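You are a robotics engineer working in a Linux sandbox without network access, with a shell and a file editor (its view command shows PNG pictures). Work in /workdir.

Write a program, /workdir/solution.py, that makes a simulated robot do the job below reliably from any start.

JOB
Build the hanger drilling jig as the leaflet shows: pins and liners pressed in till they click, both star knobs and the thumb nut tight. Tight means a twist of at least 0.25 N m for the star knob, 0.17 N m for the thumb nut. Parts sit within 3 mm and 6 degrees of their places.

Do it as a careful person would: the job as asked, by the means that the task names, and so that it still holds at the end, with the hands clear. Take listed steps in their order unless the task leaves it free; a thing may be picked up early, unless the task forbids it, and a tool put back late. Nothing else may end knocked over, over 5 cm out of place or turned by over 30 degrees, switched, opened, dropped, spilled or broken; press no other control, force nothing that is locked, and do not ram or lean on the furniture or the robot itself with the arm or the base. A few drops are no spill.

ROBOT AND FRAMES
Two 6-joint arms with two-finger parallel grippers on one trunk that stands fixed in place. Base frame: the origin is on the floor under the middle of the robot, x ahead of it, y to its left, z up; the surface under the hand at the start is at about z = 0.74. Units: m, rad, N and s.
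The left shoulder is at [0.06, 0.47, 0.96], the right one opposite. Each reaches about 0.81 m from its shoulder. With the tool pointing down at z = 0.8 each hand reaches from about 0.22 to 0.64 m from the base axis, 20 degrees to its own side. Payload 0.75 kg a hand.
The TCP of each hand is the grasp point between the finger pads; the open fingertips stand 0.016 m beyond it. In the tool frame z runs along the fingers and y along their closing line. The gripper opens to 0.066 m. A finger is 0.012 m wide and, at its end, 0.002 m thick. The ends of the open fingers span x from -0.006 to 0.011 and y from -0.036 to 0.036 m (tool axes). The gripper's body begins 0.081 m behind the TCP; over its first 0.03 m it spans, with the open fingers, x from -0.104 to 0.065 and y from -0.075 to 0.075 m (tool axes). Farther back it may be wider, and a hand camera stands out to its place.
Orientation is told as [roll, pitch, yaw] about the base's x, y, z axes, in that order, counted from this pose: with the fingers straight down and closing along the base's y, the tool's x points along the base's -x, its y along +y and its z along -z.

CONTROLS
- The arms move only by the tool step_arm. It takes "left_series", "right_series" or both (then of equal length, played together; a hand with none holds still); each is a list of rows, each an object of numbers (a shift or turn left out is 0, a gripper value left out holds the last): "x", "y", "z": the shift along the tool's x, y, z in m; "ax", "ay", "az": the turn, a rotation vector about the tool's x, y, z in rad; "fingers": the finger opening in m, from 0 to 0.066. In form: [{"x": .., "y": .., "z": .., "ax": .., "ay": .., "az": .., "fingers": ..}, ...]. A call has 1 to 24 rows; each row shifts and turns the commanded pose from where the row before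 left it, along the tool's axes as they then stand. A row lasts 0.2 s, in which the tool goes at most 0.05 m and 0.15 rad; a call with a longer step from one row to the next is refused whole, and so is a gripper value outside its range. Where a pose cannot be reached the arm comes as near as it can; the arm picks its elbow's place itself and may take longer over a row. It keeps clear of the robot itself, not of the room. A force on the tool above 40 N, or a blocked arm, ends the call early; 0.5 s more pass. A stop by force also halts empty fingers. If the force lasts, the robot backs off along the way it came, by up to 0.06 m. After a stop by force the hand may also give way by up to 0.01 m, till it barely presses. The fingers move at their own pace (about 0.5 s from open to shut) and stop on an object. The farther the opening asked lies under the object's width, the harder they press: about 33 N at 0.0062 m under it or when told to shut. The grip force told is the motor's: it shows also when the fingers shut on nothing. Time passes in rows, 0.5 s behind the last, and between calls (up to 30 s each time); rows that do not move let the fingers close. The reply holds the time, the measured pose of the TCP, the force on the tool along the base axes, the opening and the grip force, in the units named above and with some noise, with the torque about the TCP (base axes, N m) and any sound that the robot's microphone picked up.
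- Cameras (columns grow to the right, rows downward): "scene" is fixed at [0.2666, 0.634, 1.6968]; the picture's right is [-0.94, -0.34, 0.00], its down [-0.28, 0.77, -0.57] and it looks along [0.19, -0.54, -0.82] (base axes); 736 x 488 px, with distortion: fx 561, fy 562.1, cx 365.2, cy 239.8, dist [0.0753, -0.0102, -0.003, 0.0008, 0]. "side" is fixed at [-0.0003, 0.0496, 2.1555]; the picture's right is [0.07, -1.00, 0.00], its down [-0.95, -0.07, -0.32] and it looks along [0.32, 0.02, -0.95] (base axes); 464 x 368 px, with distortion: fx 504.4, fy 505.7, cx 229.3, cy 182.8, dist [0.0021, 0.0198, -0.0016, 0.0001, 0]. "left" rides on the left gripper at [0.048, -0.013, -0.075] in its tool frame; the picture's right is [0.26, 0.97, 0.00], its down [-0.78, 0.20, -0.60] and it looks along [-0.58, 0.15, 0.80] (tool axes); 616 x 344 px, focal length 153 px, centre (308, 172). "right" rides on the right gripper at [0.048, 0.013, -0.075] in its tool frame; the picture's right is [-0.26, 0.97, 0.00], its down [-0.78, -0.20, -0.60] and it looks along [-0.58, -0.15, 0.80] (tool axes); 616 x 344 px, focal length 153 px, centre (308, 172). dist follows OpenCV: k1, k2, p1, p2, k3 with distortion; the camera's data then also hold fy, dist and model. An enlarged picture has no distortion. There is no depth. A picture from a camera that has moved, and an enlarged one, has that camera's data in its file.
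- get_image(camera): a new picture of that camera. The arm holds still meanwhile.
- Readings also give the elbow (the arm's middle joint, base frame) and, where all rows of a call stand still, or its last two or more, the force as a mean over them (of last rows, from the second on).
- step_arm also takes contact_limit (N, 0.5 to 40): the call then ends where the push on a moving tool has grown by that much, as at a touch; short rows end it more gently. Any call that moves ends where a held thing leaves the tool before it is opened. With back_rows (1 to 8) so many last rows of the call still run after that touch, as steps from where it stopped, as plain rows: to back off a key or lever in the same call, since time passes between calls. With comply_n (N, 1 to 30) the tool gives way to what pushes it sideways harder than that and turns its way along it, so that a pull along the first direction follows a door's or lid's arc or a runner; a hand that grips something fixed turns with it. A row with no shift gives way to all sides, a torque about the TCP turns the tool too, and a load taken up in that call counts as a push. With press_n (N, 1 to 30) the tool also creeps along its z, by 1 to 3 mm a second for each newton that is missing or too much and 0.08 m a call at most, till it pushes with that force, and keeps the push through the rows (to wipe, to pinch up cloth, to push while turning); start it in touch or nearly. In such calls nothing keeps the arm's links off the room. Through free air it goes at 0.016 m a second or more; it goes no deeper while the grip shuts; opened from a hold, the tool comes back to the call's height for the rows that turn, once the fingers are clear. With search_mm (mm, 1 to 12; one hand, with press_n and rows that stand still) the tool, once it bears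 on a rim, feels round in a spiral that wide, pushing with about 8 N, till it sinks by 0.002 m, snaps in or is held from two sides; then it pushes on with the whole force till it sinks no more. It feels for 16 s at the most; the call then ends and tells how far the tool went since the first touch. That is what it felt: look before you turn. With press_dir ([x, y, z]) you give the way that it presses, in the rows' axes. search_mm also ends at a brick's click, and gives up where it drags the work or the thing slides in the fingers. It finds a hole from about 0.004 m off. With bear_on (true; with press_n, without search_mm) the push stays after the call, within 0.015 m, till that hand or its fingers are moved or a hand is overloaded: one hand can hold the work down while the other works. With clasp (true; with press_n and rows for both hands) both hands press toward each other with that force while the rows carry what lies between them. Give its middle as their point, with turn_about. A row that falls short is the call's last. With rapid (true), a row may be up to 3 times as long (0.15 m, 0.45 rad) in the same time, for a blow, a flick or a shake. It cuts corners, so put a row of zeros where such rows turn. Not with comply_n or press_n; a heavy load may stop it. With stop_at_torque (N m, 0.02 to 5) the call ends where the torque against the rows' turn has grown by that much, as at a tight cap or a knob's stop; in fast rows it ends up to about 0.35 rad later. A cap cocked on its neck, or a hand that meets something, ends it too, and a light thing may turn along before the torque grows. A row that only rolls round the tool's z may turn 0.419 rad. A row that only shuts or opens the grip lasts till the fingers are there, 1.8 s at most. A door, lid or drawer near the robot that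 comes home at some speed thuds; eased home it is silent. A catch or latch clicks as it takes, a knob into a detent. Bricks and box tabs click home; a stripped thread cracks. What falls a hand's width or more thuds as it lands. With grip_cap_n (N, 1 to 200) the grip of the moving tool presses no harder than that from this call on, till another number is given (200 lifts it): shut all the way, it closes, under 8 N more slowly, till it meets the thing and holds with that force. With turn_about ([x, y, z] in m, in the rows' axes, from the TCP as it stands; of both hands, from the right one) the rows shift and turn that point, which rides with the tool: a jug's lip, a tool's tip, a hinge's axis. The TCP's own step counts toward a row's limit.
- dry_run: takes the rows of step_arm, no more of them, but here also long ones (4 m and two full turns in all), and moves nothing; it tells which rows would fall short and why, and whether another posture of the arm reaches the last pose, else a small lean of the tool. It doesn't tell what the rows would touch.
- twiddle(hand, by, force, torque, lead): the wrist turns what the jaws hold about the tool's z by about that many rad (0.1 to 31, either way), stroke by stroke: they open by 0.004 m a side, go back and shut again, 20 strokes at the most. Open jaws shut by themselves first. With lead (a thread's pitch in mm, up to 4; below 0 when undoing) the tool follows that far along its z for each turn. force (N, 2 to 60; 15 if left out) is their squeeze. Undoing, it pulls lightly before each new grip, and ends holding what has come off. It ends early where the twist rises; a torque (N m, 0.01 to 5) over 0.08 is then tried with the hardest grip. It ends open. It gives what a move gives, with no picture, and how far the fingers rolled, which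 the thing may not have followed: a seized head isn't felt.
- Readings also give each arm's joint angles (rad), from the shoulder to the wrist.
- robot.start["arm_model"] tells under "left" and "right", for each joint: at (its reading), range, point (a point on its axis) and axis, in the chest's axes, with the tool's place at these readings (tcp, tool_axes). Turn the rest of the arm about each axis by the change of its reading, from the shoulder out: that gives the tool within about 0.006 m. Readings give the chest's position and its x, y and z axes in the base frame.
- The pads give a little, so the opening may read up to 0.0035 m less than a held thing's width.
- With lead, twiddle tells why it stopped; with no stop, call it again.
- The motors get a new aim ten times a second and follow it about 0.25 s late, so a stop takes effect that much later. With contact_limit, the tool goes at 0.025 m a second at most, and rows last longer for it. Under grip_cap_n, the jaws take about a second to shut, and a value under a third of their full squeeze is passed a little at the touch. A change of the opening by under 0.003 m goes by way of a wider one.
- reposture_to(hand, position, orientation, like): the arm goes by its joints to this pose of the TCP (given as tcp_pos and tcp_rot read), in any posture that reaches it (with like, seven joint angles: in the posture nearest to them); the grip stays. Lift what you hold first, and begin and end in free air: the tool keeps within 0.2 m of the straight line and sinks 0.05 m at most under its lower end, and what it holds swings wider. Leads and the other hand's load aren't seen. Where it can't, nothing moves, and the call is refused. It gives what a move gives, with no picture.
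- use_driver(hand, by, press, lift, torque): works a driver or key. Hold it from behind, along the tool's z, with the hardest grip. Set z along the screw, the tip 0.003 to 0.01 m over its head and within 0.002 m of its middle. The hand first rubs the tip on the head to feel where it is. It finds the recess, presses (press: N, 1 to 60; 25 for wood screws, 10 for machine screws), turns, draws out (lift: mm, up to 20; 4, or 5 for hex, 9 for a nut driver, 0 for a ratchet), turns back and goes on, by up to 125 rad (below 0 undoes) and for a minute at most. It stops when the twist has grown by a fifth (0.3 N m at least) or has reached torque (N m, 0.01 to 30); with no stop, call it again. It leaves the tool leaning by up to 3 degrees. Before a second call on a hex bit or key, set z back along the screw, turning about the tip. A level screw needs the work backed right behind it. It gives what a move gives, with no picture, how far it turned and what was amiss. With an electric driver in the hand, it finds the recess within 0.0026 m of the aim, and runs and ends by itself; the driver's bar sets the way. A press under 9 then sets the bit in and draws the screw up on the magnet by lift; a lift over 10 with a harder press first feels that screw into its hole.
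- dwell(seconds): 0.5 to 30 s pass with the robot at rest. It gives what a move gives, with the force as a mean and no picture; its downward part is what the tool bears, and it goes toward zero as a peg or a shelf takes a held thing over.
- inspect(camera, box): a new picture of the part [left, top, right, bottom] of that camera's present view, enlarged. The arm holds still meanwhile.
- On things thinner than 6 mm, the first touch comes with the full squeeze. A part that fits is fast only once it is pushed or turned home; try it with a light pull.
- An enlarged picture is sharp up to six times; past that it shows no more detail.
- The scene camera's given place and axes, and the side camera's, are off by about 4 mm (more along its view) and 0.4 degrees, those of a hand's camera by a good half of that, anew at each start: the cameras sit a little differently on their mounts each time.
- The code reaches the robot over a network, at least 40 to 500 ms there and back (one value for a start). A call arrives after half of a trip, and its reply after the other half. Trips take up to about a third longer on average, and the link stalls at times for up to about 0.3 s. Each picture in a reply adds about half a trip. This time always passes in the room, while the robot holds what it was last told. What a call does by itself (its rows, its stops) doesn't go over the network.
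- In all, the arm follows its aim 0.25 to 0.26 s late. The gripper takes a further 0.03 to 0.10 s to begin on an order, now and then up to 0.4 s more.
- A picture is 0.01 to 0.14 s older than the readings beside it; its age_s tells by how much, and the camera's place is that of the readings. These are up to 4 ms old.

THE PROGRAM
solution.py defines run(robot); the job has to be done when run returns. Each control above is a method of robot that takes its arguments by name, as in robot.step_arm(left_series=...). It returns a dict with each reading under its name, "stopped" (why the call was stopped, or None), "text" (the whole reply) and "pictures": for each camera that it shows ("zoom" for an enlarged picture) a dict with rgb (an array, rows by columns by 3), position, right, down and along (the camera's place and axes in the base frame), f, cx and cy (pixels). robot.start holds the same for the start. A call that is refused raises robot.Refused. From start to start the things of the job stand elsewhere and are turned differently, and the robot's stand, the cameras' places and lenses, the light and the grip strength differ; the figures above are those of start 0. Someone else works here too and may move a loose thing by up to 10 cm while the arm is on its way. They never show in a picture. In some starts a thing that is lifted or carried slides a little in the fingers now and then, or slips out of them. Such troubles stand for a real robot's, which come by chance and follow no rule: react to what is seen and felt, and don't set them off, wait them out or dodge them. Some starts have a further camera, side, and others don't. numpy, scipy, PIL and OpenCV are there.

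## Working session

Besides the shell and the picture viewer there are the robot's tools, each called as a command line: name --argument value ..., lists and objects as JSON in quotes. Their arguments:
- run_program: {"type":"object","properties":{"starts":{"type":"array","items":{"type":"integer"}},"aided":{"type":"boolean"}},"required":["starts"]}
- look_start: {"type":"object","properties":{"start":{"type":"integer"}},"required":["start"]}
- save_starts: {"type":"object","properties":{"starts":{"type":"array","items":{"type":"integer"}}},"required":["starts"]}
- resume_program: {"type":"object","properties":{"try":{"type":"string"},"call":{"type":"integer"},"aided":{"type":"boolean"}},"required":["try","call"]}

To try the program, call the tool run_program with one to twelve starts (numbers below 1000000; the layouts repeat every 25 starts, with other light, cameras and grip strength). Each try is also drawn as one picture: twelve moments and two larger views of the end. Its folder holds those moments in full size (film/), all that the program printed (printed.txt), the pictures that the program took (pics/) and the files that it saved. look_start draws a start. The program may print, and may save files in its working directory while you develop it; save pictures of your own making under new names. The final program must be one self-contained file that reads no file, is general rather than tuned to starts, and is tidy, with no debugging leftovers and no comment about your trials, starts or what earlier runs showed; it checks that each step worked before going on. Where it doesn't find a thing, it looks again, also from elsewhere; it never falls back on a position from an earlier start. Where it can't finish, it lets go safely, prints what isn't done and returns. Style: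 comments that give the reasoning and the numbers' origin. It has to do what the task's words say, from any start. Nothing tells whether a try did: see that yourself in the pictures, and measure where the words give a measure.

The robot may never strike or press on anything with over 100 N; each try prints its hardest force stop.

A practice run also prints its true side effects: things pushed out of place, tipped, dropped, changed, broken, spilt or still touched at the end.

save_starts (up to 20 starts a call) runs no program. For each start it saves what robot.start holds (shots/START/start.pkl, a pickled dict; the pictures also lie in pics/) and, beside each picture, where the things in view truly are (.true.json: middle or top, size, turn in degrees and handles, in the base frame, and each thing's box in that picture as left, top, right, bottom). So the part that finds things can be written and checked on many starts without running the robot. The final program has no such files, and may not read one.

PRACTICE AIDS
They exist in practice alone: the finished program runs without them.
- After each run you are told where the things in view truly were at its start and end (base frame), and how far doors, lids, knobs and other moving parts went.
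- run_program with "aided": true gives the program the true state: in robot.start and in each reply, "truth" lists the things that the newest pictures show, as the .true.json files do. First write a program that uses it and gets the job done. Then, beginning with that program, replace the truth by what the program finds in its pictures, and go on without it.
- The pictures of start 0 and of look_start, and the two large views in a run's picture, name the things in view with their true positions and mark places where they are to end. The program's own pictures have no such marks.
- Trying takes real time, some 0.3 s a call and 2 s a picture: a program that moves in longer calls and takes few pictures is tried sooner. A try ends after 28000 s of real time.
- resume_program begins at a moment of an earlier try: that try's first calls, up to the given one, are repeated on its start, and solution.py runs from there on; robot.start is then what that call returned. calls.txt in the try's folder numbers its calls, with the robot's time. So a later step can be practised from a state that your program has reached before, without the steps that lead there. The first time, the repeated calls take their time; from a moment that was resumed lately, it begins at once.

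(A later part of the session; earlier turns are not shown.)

```bash
cd /workdir; cat src/e_arm.py src/f_room.py src/g_setup.py
```

```text
# ---------------------------------------------------------------- the arms

# Link lengths and joint limits from robot.start['arm_model']; its third joint is a dummy.
ELBOW, FOREARM, HAND = (0.05955, 0, 0.3), 0.3, 0.1997
UPPER_ARM, STRAIGHT = norm(ELBOW), np.arctan2(ELBOW[0], ELBOW[2])
LIMITS = np.array([[-3.05, -1.81, STRAIGHT, -3.05, -1.83, -3.05], [3.05, 1.22, 3.10, 3.05, 2.19, 3.05]])
STIFFNESS = np.array([43, 265, 227, 10, 37, 10])  # N m a radian, from the forces read in test pushes
FULL_OPENING = 0.066
PAD = np.array([5, 0, 10]) * MM  # the middle of the patch with which a finger holds


def shoulder(side):
    return shift(0.06, 0.47 * side, 0.96)


def forward(side, q):
    """The tool's pose at joint angles q; side is 1 for the left arm and -1 for the right."""
    q = np.moveaxis(q, -1, 0)
    return (shoulder(side) @ turn(Z, -side * q[0]) @ turn(Y, q[1]) @ shift(*ELBOW)
            @ turn(Y, q[2] - np.pi / 2) @ shift(FOREARM) @ turn(X, -side * q[3]) @ turn(Y, q[4])
            @ turn(X, -side * q[5]) @ shift(HAND) @ turn(Y, np.pi / 2))


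def backward(side, T, like=np.zeros(6)):
    """Joint angles for T, with the forearm's roll nearest to like. Beyond reach the elbow is straight."""
    x, y, z = np.moveaxis(T[..., :3, 3] - HAND * T[..., :3, 2] - shoulder(side)[:3, 3], -1, 0)
    bend = np.arccos(np.clip((x * x + y * y + z * z - UPPER_ARM ** 2 - FOREARM ** 2) / (2 * UPPER_ARM * FOREARM), -1, 1))
    swing = np.arctan2(y, x)
    raised = np.arctan2(np.hypot(x, y), z) - np.arctan2(FOREARM * np.sin(bend), UPPER_ARM + FOREARM * np.cos(bend))
    M = turn(Y, np.pi / 2 - raised - bend) @ turn(Z, -swing) @ T @ turn(Y, -np.pi / 2)
    roll, pitch = -side * np.arctan2(M[..., 1, 0], -M[..., 2, 0]), np.arccos(M[..., 0, 0].clip(-1, 1))
    twist = -side * np.arctan2(M[..., 0, 1], M[..., 0, 2])
    flip = np.abs(wrap(roll - like[..., 3])) > np.pi / 2
    return np.stack([-side * swing, raised - STRAIGHT, bend + STRAIGHT, wrap(roll + np.pi * flip),
                     np.where(flip, -pitch, pitch), wrap(twist + np.pi * flip)], -1)


def lever(q):
    """How far out from the shoulder the wrist is."""
    return UPPER_ARM * np.sin(q[..., 1] + STRAIGHT) + FOREARM * np.sin(q[..., 1] + q[..., 2])


class Mishap(Exception):
    """A step has not gone as planned, and is to be tried anew."""


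class Arm:
    # What the readings leave out, and about how large it is: each joint's zero (6), the shoulder's
    # pose relative to the jig (6), the camera's seat on the hand (6) and the links' bending (3).
    DOUBT = np.r_[[0.05] * 6, spread(8, 8, 4, 0.3, 0.3, 1), spread(2.5, 2.5, 2.5, 0.25, 0.25, 0.25), [0.01] * 3]

    def __init__(self, robot, name):
        self.robot, self.name, self.side = robot, name, 1 if name == 'left' else -1
        self.errors, self.sightings = np.zeros(len(self.DOUBT)), []
        self.clicked, self.part, self.held = False, None, None  # held: the part's pose in the tool's frame
        self.read(robot.start)
        self.command = forward(self.side, self.q)
        self.wide = View(robot.start['pictures'][name])
        self.seat = inv(self.command) @ self.wide.T

    def read(self, reply):
        own = {key[len(self.name) + 1:]: value for key, value in reply.items() if key.startswith(self.name)}
        T = pose(own['tcp_pos'], Rotation.from_euler('xyz', own['tcp_rot']).as_matrix()) @ DOWN
        self.q = backward(self.side, T, np.delete(own['joint angles'], 2))
        self.opening, self.stopped, self.text = own['width'], reply['stopped'], reply['text']
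        # A catch snaps as it takes, and pops if the part comes out again.
        for sound in re.findall('snap|click|pop', ''.join(re.findall('(?m)^heard.*', self.text))):
            self.clicked = sound != 'pop'
        self.force, self.torque = np.array(own['contact_force']), np.array(own['ft_torque'])
        self.reply = reply  #DBG
        CLOCK[0] = reply['time_s']  #DBG

    # -- the calibrated model

    def bending(self, q, errors):
        """Each joint's error: its zero, and a part that grows with the weight on it."""
        load = np.stack([lever(q) - 0.45, np.sin(q[..., 1] + q[..., 2]) - 0.8,
                         np.sin(q[..., 1] + q[..., 2] + q[..., 4]) - 0.4], -1)
        return errors[:6] + load * errors[18:] @ np.eye(6)[[1, 2, 4]]

    def stand(self, errors):
        return nudge(shoulder(self.side), errors[6:12]) @ inv(shoulder(self.side))

    def model(self, q, errors):
        return self.stand(errors) @ forward(self.side, q + self.bending(q, errors))

    def joints(self, T, like=np.zeros(6)):
        """The angles that the arm reads when the tool truly is at T."""
        q = backward(self.side, inv(self.stand(self.errors)) @ T, like)
        return q - self.bending(q - self.errors[:6], self.errors)

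    def hand_at(self, q):
        return self.model(q, self.errors)

    @property
    def hand(self):
        return self.hand_at(self.q)

    @property
    def mount(self):
        return nudge(self.seat, self.errors[12:18])

    def calibrate(self, view, known, fit):
        """Adds a sighting of a thing whose pose is known, and refits the model to all sightings."""
        # However sharp the picture, the model itself is good to 0.3 mm and 0.1 degrees only.
        doubt = inv(fit.weight) + np.diag(spread(0.3, 0.3, 0.3, 0.1, 0.1, 0.1) ** 2)
        self.sightings.append((view.q, inv(view.T) @ fit.T, known, inv(np.linalg.cholesky(doubt))))
        q, seen, true, whiten = map(np.array, zip(*self.sightings))

        def misfit(scaled):
            errors = scaled * self.DOUBT
            T = self.model(q, errors) @ nudge(self.seat, errors[12:18]) @ seen
            turned = Rotation.from_matrix((T @ inv(true))[:, :3, :3]).as_rotvec()
            return np.r_[(whiten @ np.c_[(T - true)[:, :3, 3], turned][..., None]).ravel(), scaled]

        result = least_squares(misfit, self.errors / self.DOUBT, loss='soft_l1', f_scale=3)
        self.errors = result.x * self.DOUBT
        self.misfit = misfit(result.x)[:-len(self.DOUBT)].reshape(-1, 6)  #DBG

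    # -- the hand camera

    def look(self, point, radius):
        """An enlarged picture of what lies within radius of the point."""
        self.wide.T = self.hand @ self.mount
        return self.view(self.wide.pixel(point + radius * np.vstack([np.eye(3), -np.eye(3)])))

    def view(self, pixels):
        view = enlarge(self.robot, self.name, self.wide.size, pixels)
        view.q = backward(self.side, view.T @ inv(self.seat), self.q)
        view.T = self.hand_at(view.q) @ self.mount
        view.blockers = [(finger_shapes(self.opening), inv(self.mount))]
        return view

    # -- moving

    def aim(self, q, heading, push=(0, 0, 0)):
        """The command that brings the joints to q, each coming along its heading, and there exerts push (N).

        Measured in free air: each joint comes to rest sag below its command, and friction stops it
        a further band short of that.
        """
        sag = np.array([0, 0.041 * lever(q), 0.011, -0.001, 0.001, 0])
        band = np.array([0.004, 0.0265 * lever(q) + 0.001, 0.010, 0.003, 0.003, 0.006])
        pads = apply(forward(self.side, q + 1e-5 * np.eye(7, 6)), PAD[None])[:, 0]
        torques = (pads[:6] - pads[6]) / 1e-5 @ np.add(push, [0, 0, self.part.kind.weight if self.part else 0])
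        return q - sag + band * np.clip(heading / [0.0005, 0.001, 0.001, 0.002, 0.002, 0.004], -1, 1) + torques / STIFFNESS

    def swing(self, q, extra=0, high=False):
        """Goes by the joints to q. A long swing may overshoot, so with high it aims as if from below."""
        aim = self.aim(q, np.where([0, high, 0, 0, 0, 0], -1, q - self.q)) + extra
        was = self.q  #DBG
        T = forward(self.side, aim)
        rpy = Rotation.from_matrix((T @ DOWN)[:3, :3]).as_euler('xyz')
        try:
            self.read(self.robot.reposture_to(hand=self.name, position=T[:3, 3].tolist(), orientation=rpy.tolist(),
                                              like=np.insert(aim, 2, 0).tolist()))
        except self.robot.Refused as refusal:
            raise Mishap(f'the {self.name} arm refused a move ({refusal})') from refusal
        self.command = None if self.stopped else T
        note('swing', arm=self.name, was=was, want=q, aim=aim, got=self.q, force=self.force, torque=self.torque)  #DBG
        tell(self)  #DBG
        self.check()

    def check(self, touch_is_fine=False):
        if self.part and (self.opening < 2.5 * MM or 'left the tool' in (self.stopped or '')):
            part, self.part = self.part, None
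            part.T, part.lost = self.hand @ self.held, True
            raise Mishap(f'the {part.kind.name} slipped out')
        if self.stopped and not (touch_is_fine and ('as much as was asked' in self.stopped or 'torque' in self.stopped)):
            raise Mishap(f'the {self.name} arm was stopped ({self.stopped})')

    def rows(self, aims, opening=None, rapid=False):
        """Rows for step_arm through these commands, within its limits of 0.05 m and 0.15 rad a row."""
        if self.command is None:
            self.swing(self.q)
        rows = []
        for aim in aims:
            start, step = self.command, gap(forward(self.side, aim), self.command)
            n = int(max(norm(step[:3]) / 0.045, norm(step[3:]) / 0.145) / (3 if rapid else 1)) + 1
            for k in range(n):
                T = nudge(start, step * (k + 1) / n)
                row = dict(zip(('x', 'y', 'z', 'ax', 'ay', 'az'), gap(inv(self.command) @ T, np.eye(4)).tolist()))
                rows.append(row if opening is None else {**row, 'fingers': float(opening)})
                self.command = T
        return rows

    def play(self, rows, **options):
        for k in range(0, len(rows), 24):
            self.read(self.robot.step_arm(**{self.name + '_series': rows[k:k + 24]}, **options))
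            tell(self)  #DBG
            if self.stopped or 'out of reach' in self.text:
                self.command = None
                break
        self.check('contact_limit' in options or 'stop_at_torque' in options)

    def aims(self, poses, was, push=(0, 0, 0)):
        aims = []
        for T in poses:
            q = self.joints(T, was)
            aims.append(self.aim(q, q - was, push))
            was = q
        return aims

    def line(self, T, pace):
        """The commands for going straight to T, by pace a row."""
        start, step = self.hand, gap(T, self.hand)
        n = int(max(norm(step[:3]) / pace, norm(step[3:]) / 0.12)) + 1
        return self.aims([nudge(start, step * (k + 1) / n) for k in range(n)], self.q)

    def glide(self, T, pace=12 * MM, opening=None, **options):
        self.play(self.rows(self.line(T, pace), opening), **options)

    def lower(self, T):
        """Goes slowly down to T; tells whether nothing stopped it. Friction alone reads up to 15 N."""
        self.glide(T, 5 * MM, contact_limit=22)
        return not self.stopped

    def settle(self, T, within=MM, tries=3):
        """Corrects the pose till the pads, or the held part's foot, are that near sideways; height matters less.

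        Every move ends with a scatter of about 0.7 mm, so much less than a millimetre is not to be had.
        """
        q, extra, before = self.joints(T, self.q), 0, 0
        point = self.held if self.part else pose(PAD)
        for _ in range(tries):
            off = gap(T @ point, self.hand @ point)
            if norm(off[:2]) < within and abs(off[2]) < 1.5 * within and norm(off[3:]) < 20 * within:
                break
            # A joint that stays short on the same side needs more than the usual push.
            short = q - self.q
            extra, before = np.where(short * before > 0, extra + short / 2, 0), short
            self.swing(q, extra)
        note('settle', tries=_, off=gap(T, self.hand))  #DBG

    def grip(self, opening, **options):
        self.play([{'fingers': float(opening)}], **options)

    def off(self, goal):
        """How far the held part is from the goal."""
        return gap(self.hand @ self.held, goal)

    def tool(self, goal, height=0):
        """The tool's pose that has the held part that high over the goal."""
        return shift(z=height) @ goal @ inv(self.held)


def enlarge(robot, camera, size, pixels):
    """The least enlargement, six times at most, of a camera's picture that holds these pixels."""
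    low, high = pixels.min(0).clip(0, size), pixels.max(0).clip(0, size)
    span = size * max(((high - low) / size).max(), 1 / 6)
    corner = np.clip((low + high - span) / 2, 0, size - span)
    box = np.rint(np.r_[corner, corner + span]).astype(int).tolist()
    return View(robot.inspect(camera=camera, box=box)['pictures']['zoom'])
#DBG{

CLOCK, LOG, BEGAN = [0], [], time.time()
np.set_printoptions(precision=1, suppress=True, linewidth=200)
def say(*words): print('%6.1f' % CLOCK[0], *words)
def tell(arm):
    lines = [l for l in arm.text.splitlines() if not l.startswith(('left_', 'right_', 'chest', 'time_s', 'left joints', 'right joints', 'stops so far', 'stopped in'))]
    if lines or arm.stopped: say('   >>', arm.stopped, lines)
def note(tag, **data): LOG.append(dict(tag=tag, t=CLOCK[0], **data))
def mmdeg(g): return np.r_[g[:3] / MM, g[3:] / DEG]
def pack(view):
    return dict(jpg=cv2.imencode('.jpg', view.rgb, [cv2.IMWRITE_JPEG_QUALITY, 97, cv2.IMWRITE_JPEG_SAMPLING_FACTOR, cv2.IMWRITE_JPEG_SAMPLING_FACTOR_444])[1], T=view.T, f=view.f, centre=view.centre, q=getattr(view, 'q', None),
                blockers=[([(m.planes) for m, _ in s.members] if isinstance(s, Group) else None, T) for s, T in view.blockers])
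def unpack(d):
    v = View(dict(rgb=cv2.imdecode(d['jpg'], 1), f=d['f'], cx=d['centre'][0] + .5, cy=d['centre'][1] + .5, position=d['T'][:3, 3], right=d['T'][:3, 0], down=d['T'][:3, 1], along=d['T'][:3, 2]))
    v.q = d['q']
    for planes, T in d['blockers']:
        if planes is None: continue
        members = []
        for p in planes:
            c = Convex.__new__(Convex); c.planes = p; members.append((c, np.eye(4)))
        v.blockers.append((Group(members), T))
    return v
def dump(): pickle.dump(LOG, open('log.pkl', 'wb')); say('real seconds', round(time.time() - BEGAN))
#DBG}
#DBG{
def show(arm, goal, tag=''):
    say('   ', tag, mmdeg(arm.off(goal)), 'F', arm.force, 'M', arm.torque * 10, 'w %.1f' % (arm.opening / MM))
#DBG}


# ---------------------------------------------------------------- keeping clear of things

def loft(sections, step):
    """Points on a body whose cross sections are the rectangles (x0, x1, y0, y1, z), in mm."""
    points = []
    for a, b in zip(sections, sections[1:]):
        for x0, x1, y0, y1, z in np.linspace(a, b, int(abs(a[4] - b[4]) / step) + 2):
            face = grid(np.linspace(x0, x1, int((x1 - x0) / step) + 2), np.linspace(y0, y1, int((y1 - y0) / step) + 2), [z])
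            rim = np.ones(face.shape[:3], bool)
            rim[1:-1, 1:-1] = z == sections[0][4]
            points.append(face[rim])
    return np.unique(np.vstack(points), axis=0) * MM


# The hand in the tool's frame, from the task's figures and from pictures: one fingertip, the rest
# of that finger, then the rail, the camera, the bracket opposite it and the wrist.
TIP = loft([(0, 10.5, 0, 2, 15.5), (-6, 13, 1.5, 8, 0), (-12, 18, 3, 14, -16)], 6)
FINGER = loft([(-14, 20, 3, 16, -22), (-27, 29, 6, 28, -52), (-27, 29, 6, 28, -70)], 14)
BODY = np.vstack([loft([(-25, 31, -76, 76, -78), (-25, 31, -76, 76, -110)], 17),
                  loft([(38, 65, -26, 26, -73), (38, 68, -26, 26, -90), (40, 60, -26, 26, -115)], 17),
                  loft([(-104, -98, -25, 25, -96), (-117, -50, -25, 25, -123)], 19),
                  loft([(-35, 35, -45, 45, -125), (-35, 35, -45, 45, -235)], 40)])
CORNERS = BODY[ConvexHull(BODY).vertices]


def pair(points, opening):
    return np.vstack([(points + [0, opening / 2, 0]) * [1, side, 1] for side in BOTH])


class Relief:
    """How high things stand over the table, in cells of 2 mm."""
    CORNER, CELL, SIZE = np.array([0.1, -0.75]), 2 * MM, (425, 750)

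    def __init__(self, heights=None):
        self.heights = np.full(self.SIZE, TABLE, np.float32) if heights is None else heights.copy()
        self.widened = {}

    @classmethod
    def cells(cls, points):
        index = ((points[..., :2] - cls.CORNER) / cls.CELL).astype(int)
        return index[..., 0].clip(0, cls.SIZE[0] - 1), index[..., 1].clip(0, cls.SIZE[1] - 1)

    def add(self, points):
        np.maximum.at(self.heights, self.cells(points), points[:, 2])

    def headroom(self, points, berth):
        """The least height of the points over anything within berth (mm) of them."""
        if berth not in self.widened:
            disc = cv2.getStructuringElement(cv2.MORPH_ELLIPSE, (berth // 2 * 2 + 1,) * 2)
            self.widened[berth] = cv2.dilate(self.heights, disc)
        return (points[..., 2] - self.widened[berth][self.cells(points)]).min(-1)


def bulk(arm, opening=None):
    """Points on the hand and on what it holds, in the tool's frame."""
    points = [pair(np.vstack([TIP, FINGER]), opening or arm.opening)[::2], BODY]
    if arm.part:
        points.append(apply(arm.held, arm.part.kind.skin[::len(arm.part.kind.skin) // 300 + 1]))
    return np.vstack(points)


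def clear_over(T, points, relief, least):
    """T, raised by least or more, till the points are over all things near them."""
    return shift(z=np.clip(8 * MM - relief.headroom(apply(T, points), 16), least, 95 * MM)) @ T


def travel(arm, q, relief):
    """Goes to q by the joints, with a stop or two at which the shoulder is raised if things are in the way.

    The way is kept low, so that a part that slips out does not fall far.
    """
    start, share = arm.q, np.linspace(0, 1, 41)
    T = arm.hand_at(start + share[:, None] * (q - start))
    room, height = relief.headroom(apply(T, bulk(arm)), 16), T[:, 2, 3]
    wanted = np.minimum(room[0] + 0.2 * share, room[-1] + 0.2 * (1 - share)).clip(None, 25 * MM) - 5 * MM
    # reposture_to takes another way, or none, if the tool would sink 0.05 m under its lower end.
    lift = np.maximum(wanted - room, height[[0, -1]].min() - 0.035 - height).clip(0, 0.15)
    lift = lift / norm(T[:, :2, 3] - shoulder(arm.side)[:2, 3], axis=1)
    stops, raised = (), 0
    if lift.any():
        ways = [(s,) for s in share[4:-1:4]] + [(a, b) for a in (0.02, 0.1, 0.25) for b in (0.75, 0.9, 0.98)]
        needs = [(lift[1:-1] / np.interp(share[1:-1], [0, *w, 1], [0] + [1] * len(w) + [0])).max() for w in ways]
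        raised, stops = min(zip(needs, ways), key=lambda way: way[0] + 0.04 * len(way[1]))
    note('travel', arm=arm.name, start=start, q=q, stops=stops, raised=raised, room=room)  #DBG
    for stop in [start + s * (q - start) - [0, raised, 0, 0, 0, 0] for s in stops] + [q]:
        arm.swing(stop, high=True)


# ---------------------------------------------------------------- finding the base and calibrating on it

class Stuck(Exception):
    """The job cannot go on."""


def within_reach(arm, T, span=0.575):
    """T, drawn in towards the shoulder if the wrist would be farther off than span."""
    wrist = T[:3, 3] - HAND * T[:3, 2] - shoulder(arm.side)[:3, 3]
    inward = max(0, 1 - np.sqrt(max(span ** 2 - wrist[2] ** 2, 0)) / norm(wrist[:2]))
    return shift(*-inward * wrist[:2]) @ T


def bearing(arm, point):
    x, y, _ = point - shoulder(arm.side)[:3, 3]
    return np.arctan2(y, x)


def parked(arm):
    """Out to the side and back, off the table and out of the cameras' way."""
    return backward(arm.side, shift(0.22, 0.55 * arm.side, 1.04) @ leaning(0.45 * arm.side, 0))


def find_base(robot):
    size = np.array(robot.start['pictures']['scene']['rgb'].shape[1::-1])
    whole = enlarge(robot, 'scene', size, np.array([0 * size, size]))
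    guesses = [shift(0.5, 0, TABLE) @ turn(Z, yaw * DEG) for yaw in (0, -5, 5)]
    fit = locate([whole], BASE.shape, guesses, spread(20, 20, 2, 0.3, 0.3, 3), 0.35, 5 * MM)
    note('base', view=pack(whole), T=fit.T)  #DBG
    say('base', mmdeg(gap(fit.T, np.eye(4))), fit.score)  #DBG
    return shift(*fit.T[:2, 3], TABLE) @ turn(Z, gap(fit.T, np.eye(4))[5])


# Each sight of the base: the yaw off the arm's bearing and the lean (degrees), and the distance (m).
# They differ widely so that every joint's error shows; the first ones keep well clear of everything.
SIGHTS = [(0, 25, 0.24), (0, 40, 0.34), (45, 35, 0.22), (70, 10, 0.17), (0, 0, 0.17), (-70, 10, 0.17),
          (-45, 35, 0.2), (0, 45, 0.17)]


def calibrate(arm, base, relief):
    middle = apply(base, np.array([0, 0, 0.02]))
    guesses = [nudge(base, spread(0, 0, z, 0, 0, yaw)) for z in range(-40, 41, 20) for yaw in range(-8, 9, 4)]
    views = []
    for yaw, lean, distance in SIGHTS:
        T = pose(middle) @ leaning(bearing(arm, middle) + yaw * DEG, lean * DEG) @ shift(z=-distance)
        travel(arm, arm.joints(within_reach(arm, T)), relief)
        view = arm.look(middle, 0.14)
        rough = len(arm.sightings) < 3
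        fit = locate([view], BASE.shape, guesses if rough else [base], spread(30, 30, 30, 6, 6, 6),
                     0.08 if rough else 0.02, 5 * MM, most=6 if rough else 3)
        if fit.score > 0.5:
            arm.calibrate(view, base, Fit([view], BASE.shape, fit.T, spread(30, 30, 30, 6, 6, 6), reaches=(4,)))
        views.append(view)
    for view in views:
        view.T = arm.hand_at(view.q) @ arm.mount
    say('misfit', '%.2f' % arm.misfit.std(), len(arm.sightings))  #DBG
    return views


# Where the left hand's camera stands to survey the table, and the point on it that it looks at.
# Each point of the table is seen from two sides at least.
STATIONS = [((0.47, 0.22, 1.08), (0.66, 0.22)), ((0.42, 0.20, 1.08), (0.49, 0.20)), ((0.31, 0.22, 1.08), (0.33, 0.22)),
            ((0.24, 0.42, 1.05), (0.39, 0.36)), ((0.30, 0.45, 1.05), (0.61, 0.36))]
BAND = 145  # the fingers leave this many rows free at the top of a hand camera's picture


def survey_from(arm, eye, target, relief):
    """Two pictures side by side, with the target in the middle of the free band."""
    x, y, z = np.r_[target, TABLE] - eye
    tilt = np.arctan2(np.hypot(x, y), -z) + np.arctan2(arm.wide.centre[1] - BAND / 2, arm.wide.f)
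    camera = pose(eye) @ leaning(np.arctan2(y, x), tilt) @ turn(Z, np.pi / 2)
    travel(arm, arm.joints(within_reach(arm, camera @ inv(arm.mount))), relief)
    return [arm.view(np.array([[left, 0], [left + 250, BAND]])) for left in (70, 296)]


def survey(arm, relief):
    mirror = np.array([1, arm.side, 1])
    return [view for eye, target in STATIONS for view in survey_from(arm, eye * mirror, target * mirror[:2], relief)]
```

```bash
cd /workdir; cat src/h_plan.py src/i_fit.py
```

```text
# ---------------------------------------------------------------- choosing grasps

SLACK = 10 * MM  # how much wider than a part the jaws open round it
HOVER = 45 * MM
STROKE = 72 * DEG  # a fifth of a turn brings the star knob's next lobe to the pad


@functools.cache
def grasps(kind):
    """The tool's poses in the part's frame, with the width held and what each costs."""
    found = []
    for rank, (height, width, frames) in enumerate(kind.grips):
        hand = np.vstack([pair(np.vstack([TIP, FINGER]), (width + 5) * MM), BODY])
        for frame in frames:
            G = shift(z=height * MM) @ frame @ turn(Y, np.arange(-180, 180, 5) * DEG) @ DOWN @ shift(*-PAD)
            found += [(T, width * MM, rank) for T in G[kind.shape.depth(apply(G, hand)).max(1) < -0.5 * MM]]
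    return tuple(map(np.array, zip(*found)))


def beyond(value, soft, hard):
    """A cost that begins at soft, grows to 4 at hard and is endless past it."""
    share = np.maximum((value - soft) / (hard - soft), 0)
    return np.where(share > 1, np.inf, 4 * share ** 2)


def posture_cost(arm, tools):
    """Keeps off the ends of the reach and of the joints, the robot's own body and the wrist's dead point."""
    q = arm.joints(tools)
    bend = q[..., 2] + min(arm.errors[2], 0) - STRAIGHT
    # Found with dry_run: the robot keeps its hand 0.085 m off a box that ends at x = 0.1 and z = 0.78.
    body = norm((apply(forward(arm.side, q), CORNERS)[..., [X, Z]] - [0.1, 0.78]).clip(0), axis=-1).min(-1)
    return (beyond(-body, -0.11, -0.092) + beyond(bend, 0.65, 0.25) + beyond(q[..., 2], 2.3, 2.62) + beyond(np.abs(q[..., 4]), 0.45, 0.15)
            + beyond(q[..., 4], 0, -0.6) + 2 * (q[..., 4] < 0) + beyond(q[..., 4], 1.8, 2.1) + beyond(q[..., 1], 0.95, 1.15)
            + beyond(np.abs(q[..., 5]), 1.7, 2.85))


def hand_cost(arm, tools, widths, relief, rise, turning=0):
    """What it costs to have the open hand at each pose, to come down by rise and to turn about the part."""
    lean = np.arccos(-tools[:, 2, 2].clip(-1, 1))
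    cost = (lean / (30 * DEG)) ** 2 + (tools[:, 2, 1] / 0.07) ** 2
    cost += np.maximum(posture_cost(arm, tools), posture_cost(arm, shift(z=rise) @ tools) - 1)
    for angle in (0, turning / 2, turning) if turning else (0,):
        ok = np.flatnonzero(np.isfinite(cost))
        T = tools[ok]
        if angle:
            pads = apply(T, PAD[None])[:, 0]
            T = turn(Z, -angle) @ T
            T[:, :3, 3] += pads - apply(T, PAD[None])[:, 0]
            cost[ok] += posture_cost(arm, T) / 2
        T = T.astype(np.float32)
        sideways = (T[:, None, :3, 1] * (widths[ok, None, None] + SLACK) / 2).astype(np.float32)
        for points, berths, margin in ((TIP, (2, 6, 10), 0.7 * MM), (FINGER, (8, 14), 3 * MM), (BODY, (12, 20), 4 * MM)):
            if points is BODY:
                at = apply(T, np.float32(points))
            else:
                at = np.hstack([apply(T, np.float32(points * [1, s, 1])) + s * sideways for s in BOTH])
            for berth, price in zip(berths, (np.inf, 2, 0.7)):
                cost[ok[relief.headroom(at, berth) < margin]] += price
    return cost


def grasp_costs(arms, kind, poses, relief, rise=HOVER, turning=0):
    """For each pose of the part, arm and grasp: the least cost, and the tool's pose that has it."""
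    G, widths, ranks = grasps(kind)
    costs, tools = np.full((len(poses), len(arms), len(G)), np.inf), np.zeros((len(poses), len(arms), len(G), 4, 4))
    ways = kind.twins[:, None] @ G
    # The jaws must be about level, and the fingers must point down by 15 degrees or more.
    up = np.einsum('pi,tgij->ptgj', poses[:, 2, :3], ways[..., :3, :3])
    p, t, g = np.nonzero((np.abs(up[..., 1]) < 0.14) & (up[..., 2] < -0.25))
    T = poses[p] @ ways[t, g]
    for a, arm in enumerate(arms):
        cost = hand_cost(arm, T, widths[g], relief, rise, turning) + ranks[g] * 0.7
        order = np.argsort(-cost)
        costs[p[order], a, g[order]], tools[p[order], a, g[order]] = cost[order], T[order]
    return costs, tools


def free_poses(kind, rests, relief, spots):
    """Poses in which the part could be laid down on the table at these spots."""
    poses = []
    for k in rests:
        yaws = [0] if k == 0 and not kind.ways else np.arange(0, 360 / (kind.ways if k == 0 else 1), 15)
        poses += [shift(*spot) @ turn(Z, yaw * DEG) @ kind.rests[k] for spot in spots for yaw in yaws]
    poses = np.array(poses)
    outline = apply(poses, kind.shape.points[::len(kind.shape.points) // 150 + 1])
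    outline[..., 2] = TABLE
    return poses[relief.headroom(outline, 12) > -MM]


class Move:
    """One carry: this arm takes the part at the tool's pose, and brings it to the target."""

    def __init__(self, cost, arm, tool, width, target, last):
        self.cost, self.arm, self.tool, self.width, self.target, self.last = cost, arm, tool, width, target, last


def plan(arms, part, goal, relief, spots, handicap):
    """The first move of the cheapest way to bring the part to the goal (a pose and a depth), or None.

    If no single grasp serves both ends, the part is laid down on the way, up to three times: to
    hand it to the other arm, to turn it round or to stand it up. With no goal it is just laid aside.
    """
    kind = part.kind
    first, tools = grasp_costs(arms, kind, part.T[None], relief)
    first = first + handicap
    total, targets = first + np.inf, part.T[None]
    if goal:
        last = 2 * grasp_costs(arms, kind, goal[0][None], relief, goal[1] + 8 * MM, STROKE * (kind in SCREWED))[0]
        total, targets = first + last, goal[0][None]
    if total.min() > 22 and np.isfinite(first.min() + (last.min() if goal else 0)):
        upright = np.abs(part.T[2, 2]) > 0.9 and any(twin[2, 2] * part.T[2, 2] > 0 for twin in kind.twins)
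        stops = free_poses(kind, [0] if upright else range(len(kind.rests)), relief, spots)
        stops = stops[norm(stops[:, :2, 3] - part.T[:2, 3], axis=1) > 0.04 * (not goal)]
        # Every further carry takes time and may go wrong: it counts 12.
        between = grasp_costs(arms, kind, stops, relief)[0] + 6
        rest = np.full(len(stops), np.inf) if goal else 12 * (stops[:, 2, 2] < 0.9)
        for _ in range(3 if goal else 0):
            onward = np.minimum(last[0], (between + rest[:, None, None]).min(0, initial=np.inf))
            rest = (between + onward).min((1, 2), initial=np.inf)
        total, targets = np.vstack([total, first + between + rest[:, None, None]]), np.vstack([targets, stops])
    k, a, g = np.unravel_index(total.argmin(), total.shape)
    if np.isfinite(total[k, a, g]):
        return Move(total[k, a, g], arms[a], tools[0, a, g], grasps(kind)[1][g], targets[k], k == 0)


# ---------------------------------------------------------------- putting the held part in

def next_guess(misses):
    """Where a hole most likely is, given the offsets at which the part has stood on its rim.

    It is mostly within 1 mm of where it is thought to be, and takes the part from about 1.2 mm off.
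    """
    steps = np.arange(-4, 4.1, 0.25) * MM
    offsets = grid(steps, steps)
    belief = sum(share * np.exp(-(offsets ** 2).sum(-1) / (2 * sigma ** 2)) / sigma ** 2
                 for share, sigma in ((0.7, 0.9 * MM), (0.3, 2 * MM)))
    for miss in misses:
        belief *= 1 - 0.7 * np.exp(-(norm(offsets - miss, axis=-1) / (1.3 * MM)) ** 4)
    return offsets.reshape(-1, 2)[gaussian_filter(belief, 3).argmax()]


def enter(arm, goal, depth, misses):
    """Pecks at the hole or the stud till the part goes on; tells whether it did.

    The arm is too soft to slide a part along a rim, so it lifts between tries.
    """
    for _ in range(4):
        guess = shift(*next_guess(misses)) @ goal
        arm.glide(arm.tool(guess, depth + 3 * MM), 6 * MM)
        arm.settle(arm.tool(guess, depth + 3 * MM), MM, 3)
        above = arm.off(goal)
        arm.glide(arm.tool(guess, depth - 8 * MM), 2.4 * MM)
        show(arm, goal, 'peck %s from %s' % (next_guess(misses) / MM, above[:3] / MM))  #DBG
        if arm.off(goal)[2] < depth - 4 * MM:
            return True
        if len(misses) < 6: truly(arm, arm.part.kind, goal, 1)  #DBG
        misses += [above[:2], (above + arm.off(goal))[:2] / 2]
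    return False


def jiggle(arm, goal, strength):
    """Bears down lightly while pushing and twisting the part to and fro: once in its pocket, it stays."""
    aims = []
    for a in np.linspace(0, 2 * np.pi, 17)[1:]:
        q = arm.joints(arm.tool(nudge(goal, spread(0, 0, 0, 0, 0, 1.5 * strength * np.sin(3 * a)))), arm.q)
        aims.append(arm.aim(q, 0 * q, (3 * strength * np.sin(2 * a), 1.5 * strength * np.sin(a), -4)))
    arm.play(arm.rows(aims))
    show(arm, goal, 'jiggled')  #DBG


def press(arm, tool, forces):
    """Pushes down towards the tool's pose with each force (N) in turn, till the part clicks."""
    q = arm.joints(tool, arm.q)
    heading = q - arm.joints(shift(z=10 * MM) @ tool, q)
    for force in forces:
        if not arm.clicked:
            arm.play(arm.rows([arm.aim(q, heading, (0, 0, -force))] * 2))
            say('    F%d' % force, mmdeg(gap(arm.hand, tool)), 'F', arm.force, 'M', arm.torque * 10)  #DBG


def drive_home(arm, goal, strength):
    """Brings a part that has entered down to its seat; tells whether it may be let go."""
    kind = arm.part.kind
    arm.lower(arm.tool(goal, -1.5 * MM))
    show(arm, goal, 'down')  #DBG
    if kind in PRESSED:
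        if SKIP_PRESS(kind, goal): return True  #DBG
        # The catch gives at 12 to 15 N; at about 18 N the part would slide in the pads.
        if arm.off(goal)[2] < 7 * MM:
            press(arm, arm.tool(goal), (9, 13, 16))
        return arm.off(goal)[2] < 7 * MM
    # The pockets of the risers and the keeper are 2.6 mm deep: too little to tell by the readings.
    if kind in (RISER, KEEPER) and arm.off(goal)[2] < 6 * MM or kind is STRIP and arm.off(goal)[2] > MM:
        jiggle(arm, goal, strength)
    if arm.off(goal)[2] > 2 * MM:
        jiggle(arm, goal, 1.4 * strength)
    return arm.off(goal)[2] < 3.5 * MM


TAMPING = {PIN: 3 * MM, LINER: 18 * MM}  # the fingertips stand on a pin's middle, and on both sides of a liner's bore


def tamping(arm, part, relief):
    """The least cost of standing the fingertips on a pin or a liner, and the tool's pose for it."""
    top = apply(part.T, 2 * part.kind.middle)
    tools = np.array([pose(top) @ leaning(yaw * DEG, lean * DEG) @ shift(-10.5 * MM * (lean > 0), 0, -16 * MM)
                      for yaw in range(0, 360, 15) for lean in range(-40, 50, 5)])
    cost = hand_cost(arm, shift(z=-4 * MM) @ tools, np.full(len(tools), TAMPING[part.kind] - SLACK), relief, 30 * MM)
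    return cost.min(), tools[cost.argmin()]


def tamp(arm, kind, tool):
    """Pushes a pin or a liner that stands in its hole home with the fingertips."""
    arm.play([{'fingers': TAMPING[kind]}] + arm.rows(arm.line(shift(z=3 * MM) @ tool, 8 * MM)))
    arm.settle(shift(z=3 * MM) @ tool)
    arm.glide(shift(z=-2 * MM) @ tool, 2 * MM)
    press(arm, shift(z=-4 * MM) @ tool, (9, 14, 19, 24))
    arm.play(arm.rows([arm.aim(arm.q, 0 * arm.q)] * 2 + arm.line(shift(z=40 * MM) @ tool, 12 * MM)))


WRIST_FRICTION = 0.16  # N m; turning a free part reads 0.08 to 0.2


def about(T, point, angle):
    """T turned about the upright through the point; an array of angles gives an array of poses."""
    return pose(point) @ turn(Z, angle) @ pose(-point) @ T


def turning_room(arm, kind, tool, point, relief):
    """The least and the greatest angle by which the open hand can turn about the upright through the point."""
    angles = np.arange(-8, 9) * STROKE / 4
    fine = hand_cost(arm, about(tool, point, angles), np.full(17, kind.grips[0][1] * MM + 3 * MM), relief, 0) < 14
    return [sign * STROKE / 4 * np.argmin(np.r_[side, False]) for sign, side in ((-1, fine[7::-1]), (1, fine[9:]))]


def arc(arm, tool, point, angle, step, push=(0, 0, 0)):
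    """Rows that swing the hand round the upright through the point, to that angle from the tool's pose."""
    now = gap(arm.hand, tool)[5]
    # The last rows are shorter, or the arm would overshoot upwards by a centimetre.
    shares = np.cumsum([1] * int(abs(angle - now) / step) + [0.65, 0.35])
    angles = now + (angle - now) * shares / shares[-1]
    return arm.rows(arm.aims(about(tool, point, angles), arm.q, push), rapid=step > 0.15)


def start_thread(arm, goal, depth, room):
    """Sets the part on its stud and turns it; a light pull tells whether the thread has taken it."""
    arm.glide(arm.tool(goal, depth + 3 * MM), 6 * MM)
    arm.settle(arm.tool(goal, depth + 3 * MM), 0.8 * MM, 4)
    arm.glide(arm.tool(goal, depth - 2 * MM), 2 * MM)
    show(arm, goal, 'set')  #DBG
    arm.play(arc(arm, arm.tool(goal, depth), goal[:3, 3], room[0], 0.13, (0, 0, -2)))
    show(arm, goal, 'turned')  #DBG
    low = arm.hand
    arm.glide(shift(z=5 * MM) @ low, 2 * MM)
    show(arm, goal, 'pulled')  #DBG
    return arm.hand[2, 3] - low[2, 3] < 2 * MM


def twist(arm, tool, point, end, wanted):
    """Turns on by 4 degrees at a time and reads the twist at rest; gives the most that was read."""
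    most = 0
    for angle in np.arange(gap(arm.hand, tool)[5], end - 10 * DEG, -4 * DEG)[1:9]:
        arm.play(arm.rows(arm.aims(about(tool, point, np.array([angle + 2 * DEG, angle])), arm.q)))
        most = max(most, arm.torque[2] - WRIST_FRICTION)
        say('    twist', mmdeg(gap(arm.hand, about(tool, point, angle))), 'M', arm.torque * 10, 'w %.1f' % (arm.opening / MM))  #DBG
        if most > wanted:
            break
    return most


def run_down(arm, kind, tool, point, rise, room):
    """Screws down a part that is still rise over its seat; tells whether it ended tight.

    tool is the grip on the seated part. The base is too far off for the fingers to stand upright
    over the studs, so instead of twiddling, the whole hand swings round the stud, leaning.
    """
    pitch, tight, squeeze = SCREWED[kind]
    width, (end, start) = kind.grips[0][1] * MM, room
    tool = shift(*(point - apply(tool, PAD))[:2]) @ tool
    trim, angle = 0, gap(arm.hand, tool)[5]
    while rise > -3 * pitch:
        grip = shift(z=max(rise, 0) + trim) @ tool
        # Fast strokes would stop late, so they end well before the seat and grip lightly.
        fast = rise > pitch * (1 + min(start - end, 3 * STROKE) / (2 * np.pi))
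        # Going back by whole tenths of a turn, the pads meet a lobe and a hollow of the star knob
        # again. Anywhere else their squeeze alone would twist it by up to 0.6 N m.
        begin = angle + min(start - angle + 5 * DEG, (3 if fast else 2) * STROKE + DEG) // (STROKE / 2) * STROKE / 2
        arm.play([{'fingers': width + 13 * MM}] + arc(arm, grip, point, begin, 0.4)
                 + [{'fingers': width - squeeze if fast else 0.0}], rapid=True)
        say('    back', mmdeg(gap(arm.hand, about(grip, point, begin))), 'F', arm.force, 'M', arm.torque * 10, 'w %.1f' % (arm.opening / MM), 'trim %.1f' % (trim / MM))  #DBG
        if abs(arm.opening - width) > 4 * MM:
            return False
        sunk = grip[2, 3] - arm.hand[2, 3]
        arm.play(arc(arm, grip, point, end, 0.4 if fast else 0.12), rapid=bool(fast), stop_at_torque=tight)
        say('    fore', mmdeg(gap(arm.hand, about(grip, point, gap(arm.hand, tool)[5]))), 'F', arm.force, 'M', arm.torque * 10, 'w %.1f' % (arm.opening / MM), 'turned %d rise %.1f' % ((begin - gap(arm.hand, tool)[5]) / DEG, rise / MM))  #DBG
        trim = np.clip((trim + sunk) / 2, -4 * MM, 6 * MM)
        if arm.stopped and fast and kind is KNOB:
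            return False
        # A stop also comes of a push from the side, and the hand falls back after it: the twist has to be measured.
        if arm.stopped or not fast and arm.torque[2] > WRIST_FRICTION + tight / 2:
            if fast:
                arm.grip(0)
            most = twist(arm, grip, point, end, 1.6 * tight)
            truly(arm, kind, tool, 1)  #DBG
            if most > 1.2 * tight:
                return True
        angle = gap(arm.hand, tool)[5]
        rise -= pitch * max(begin - angle, STROKE / 4) / (2 * np.pi)
    return False
```

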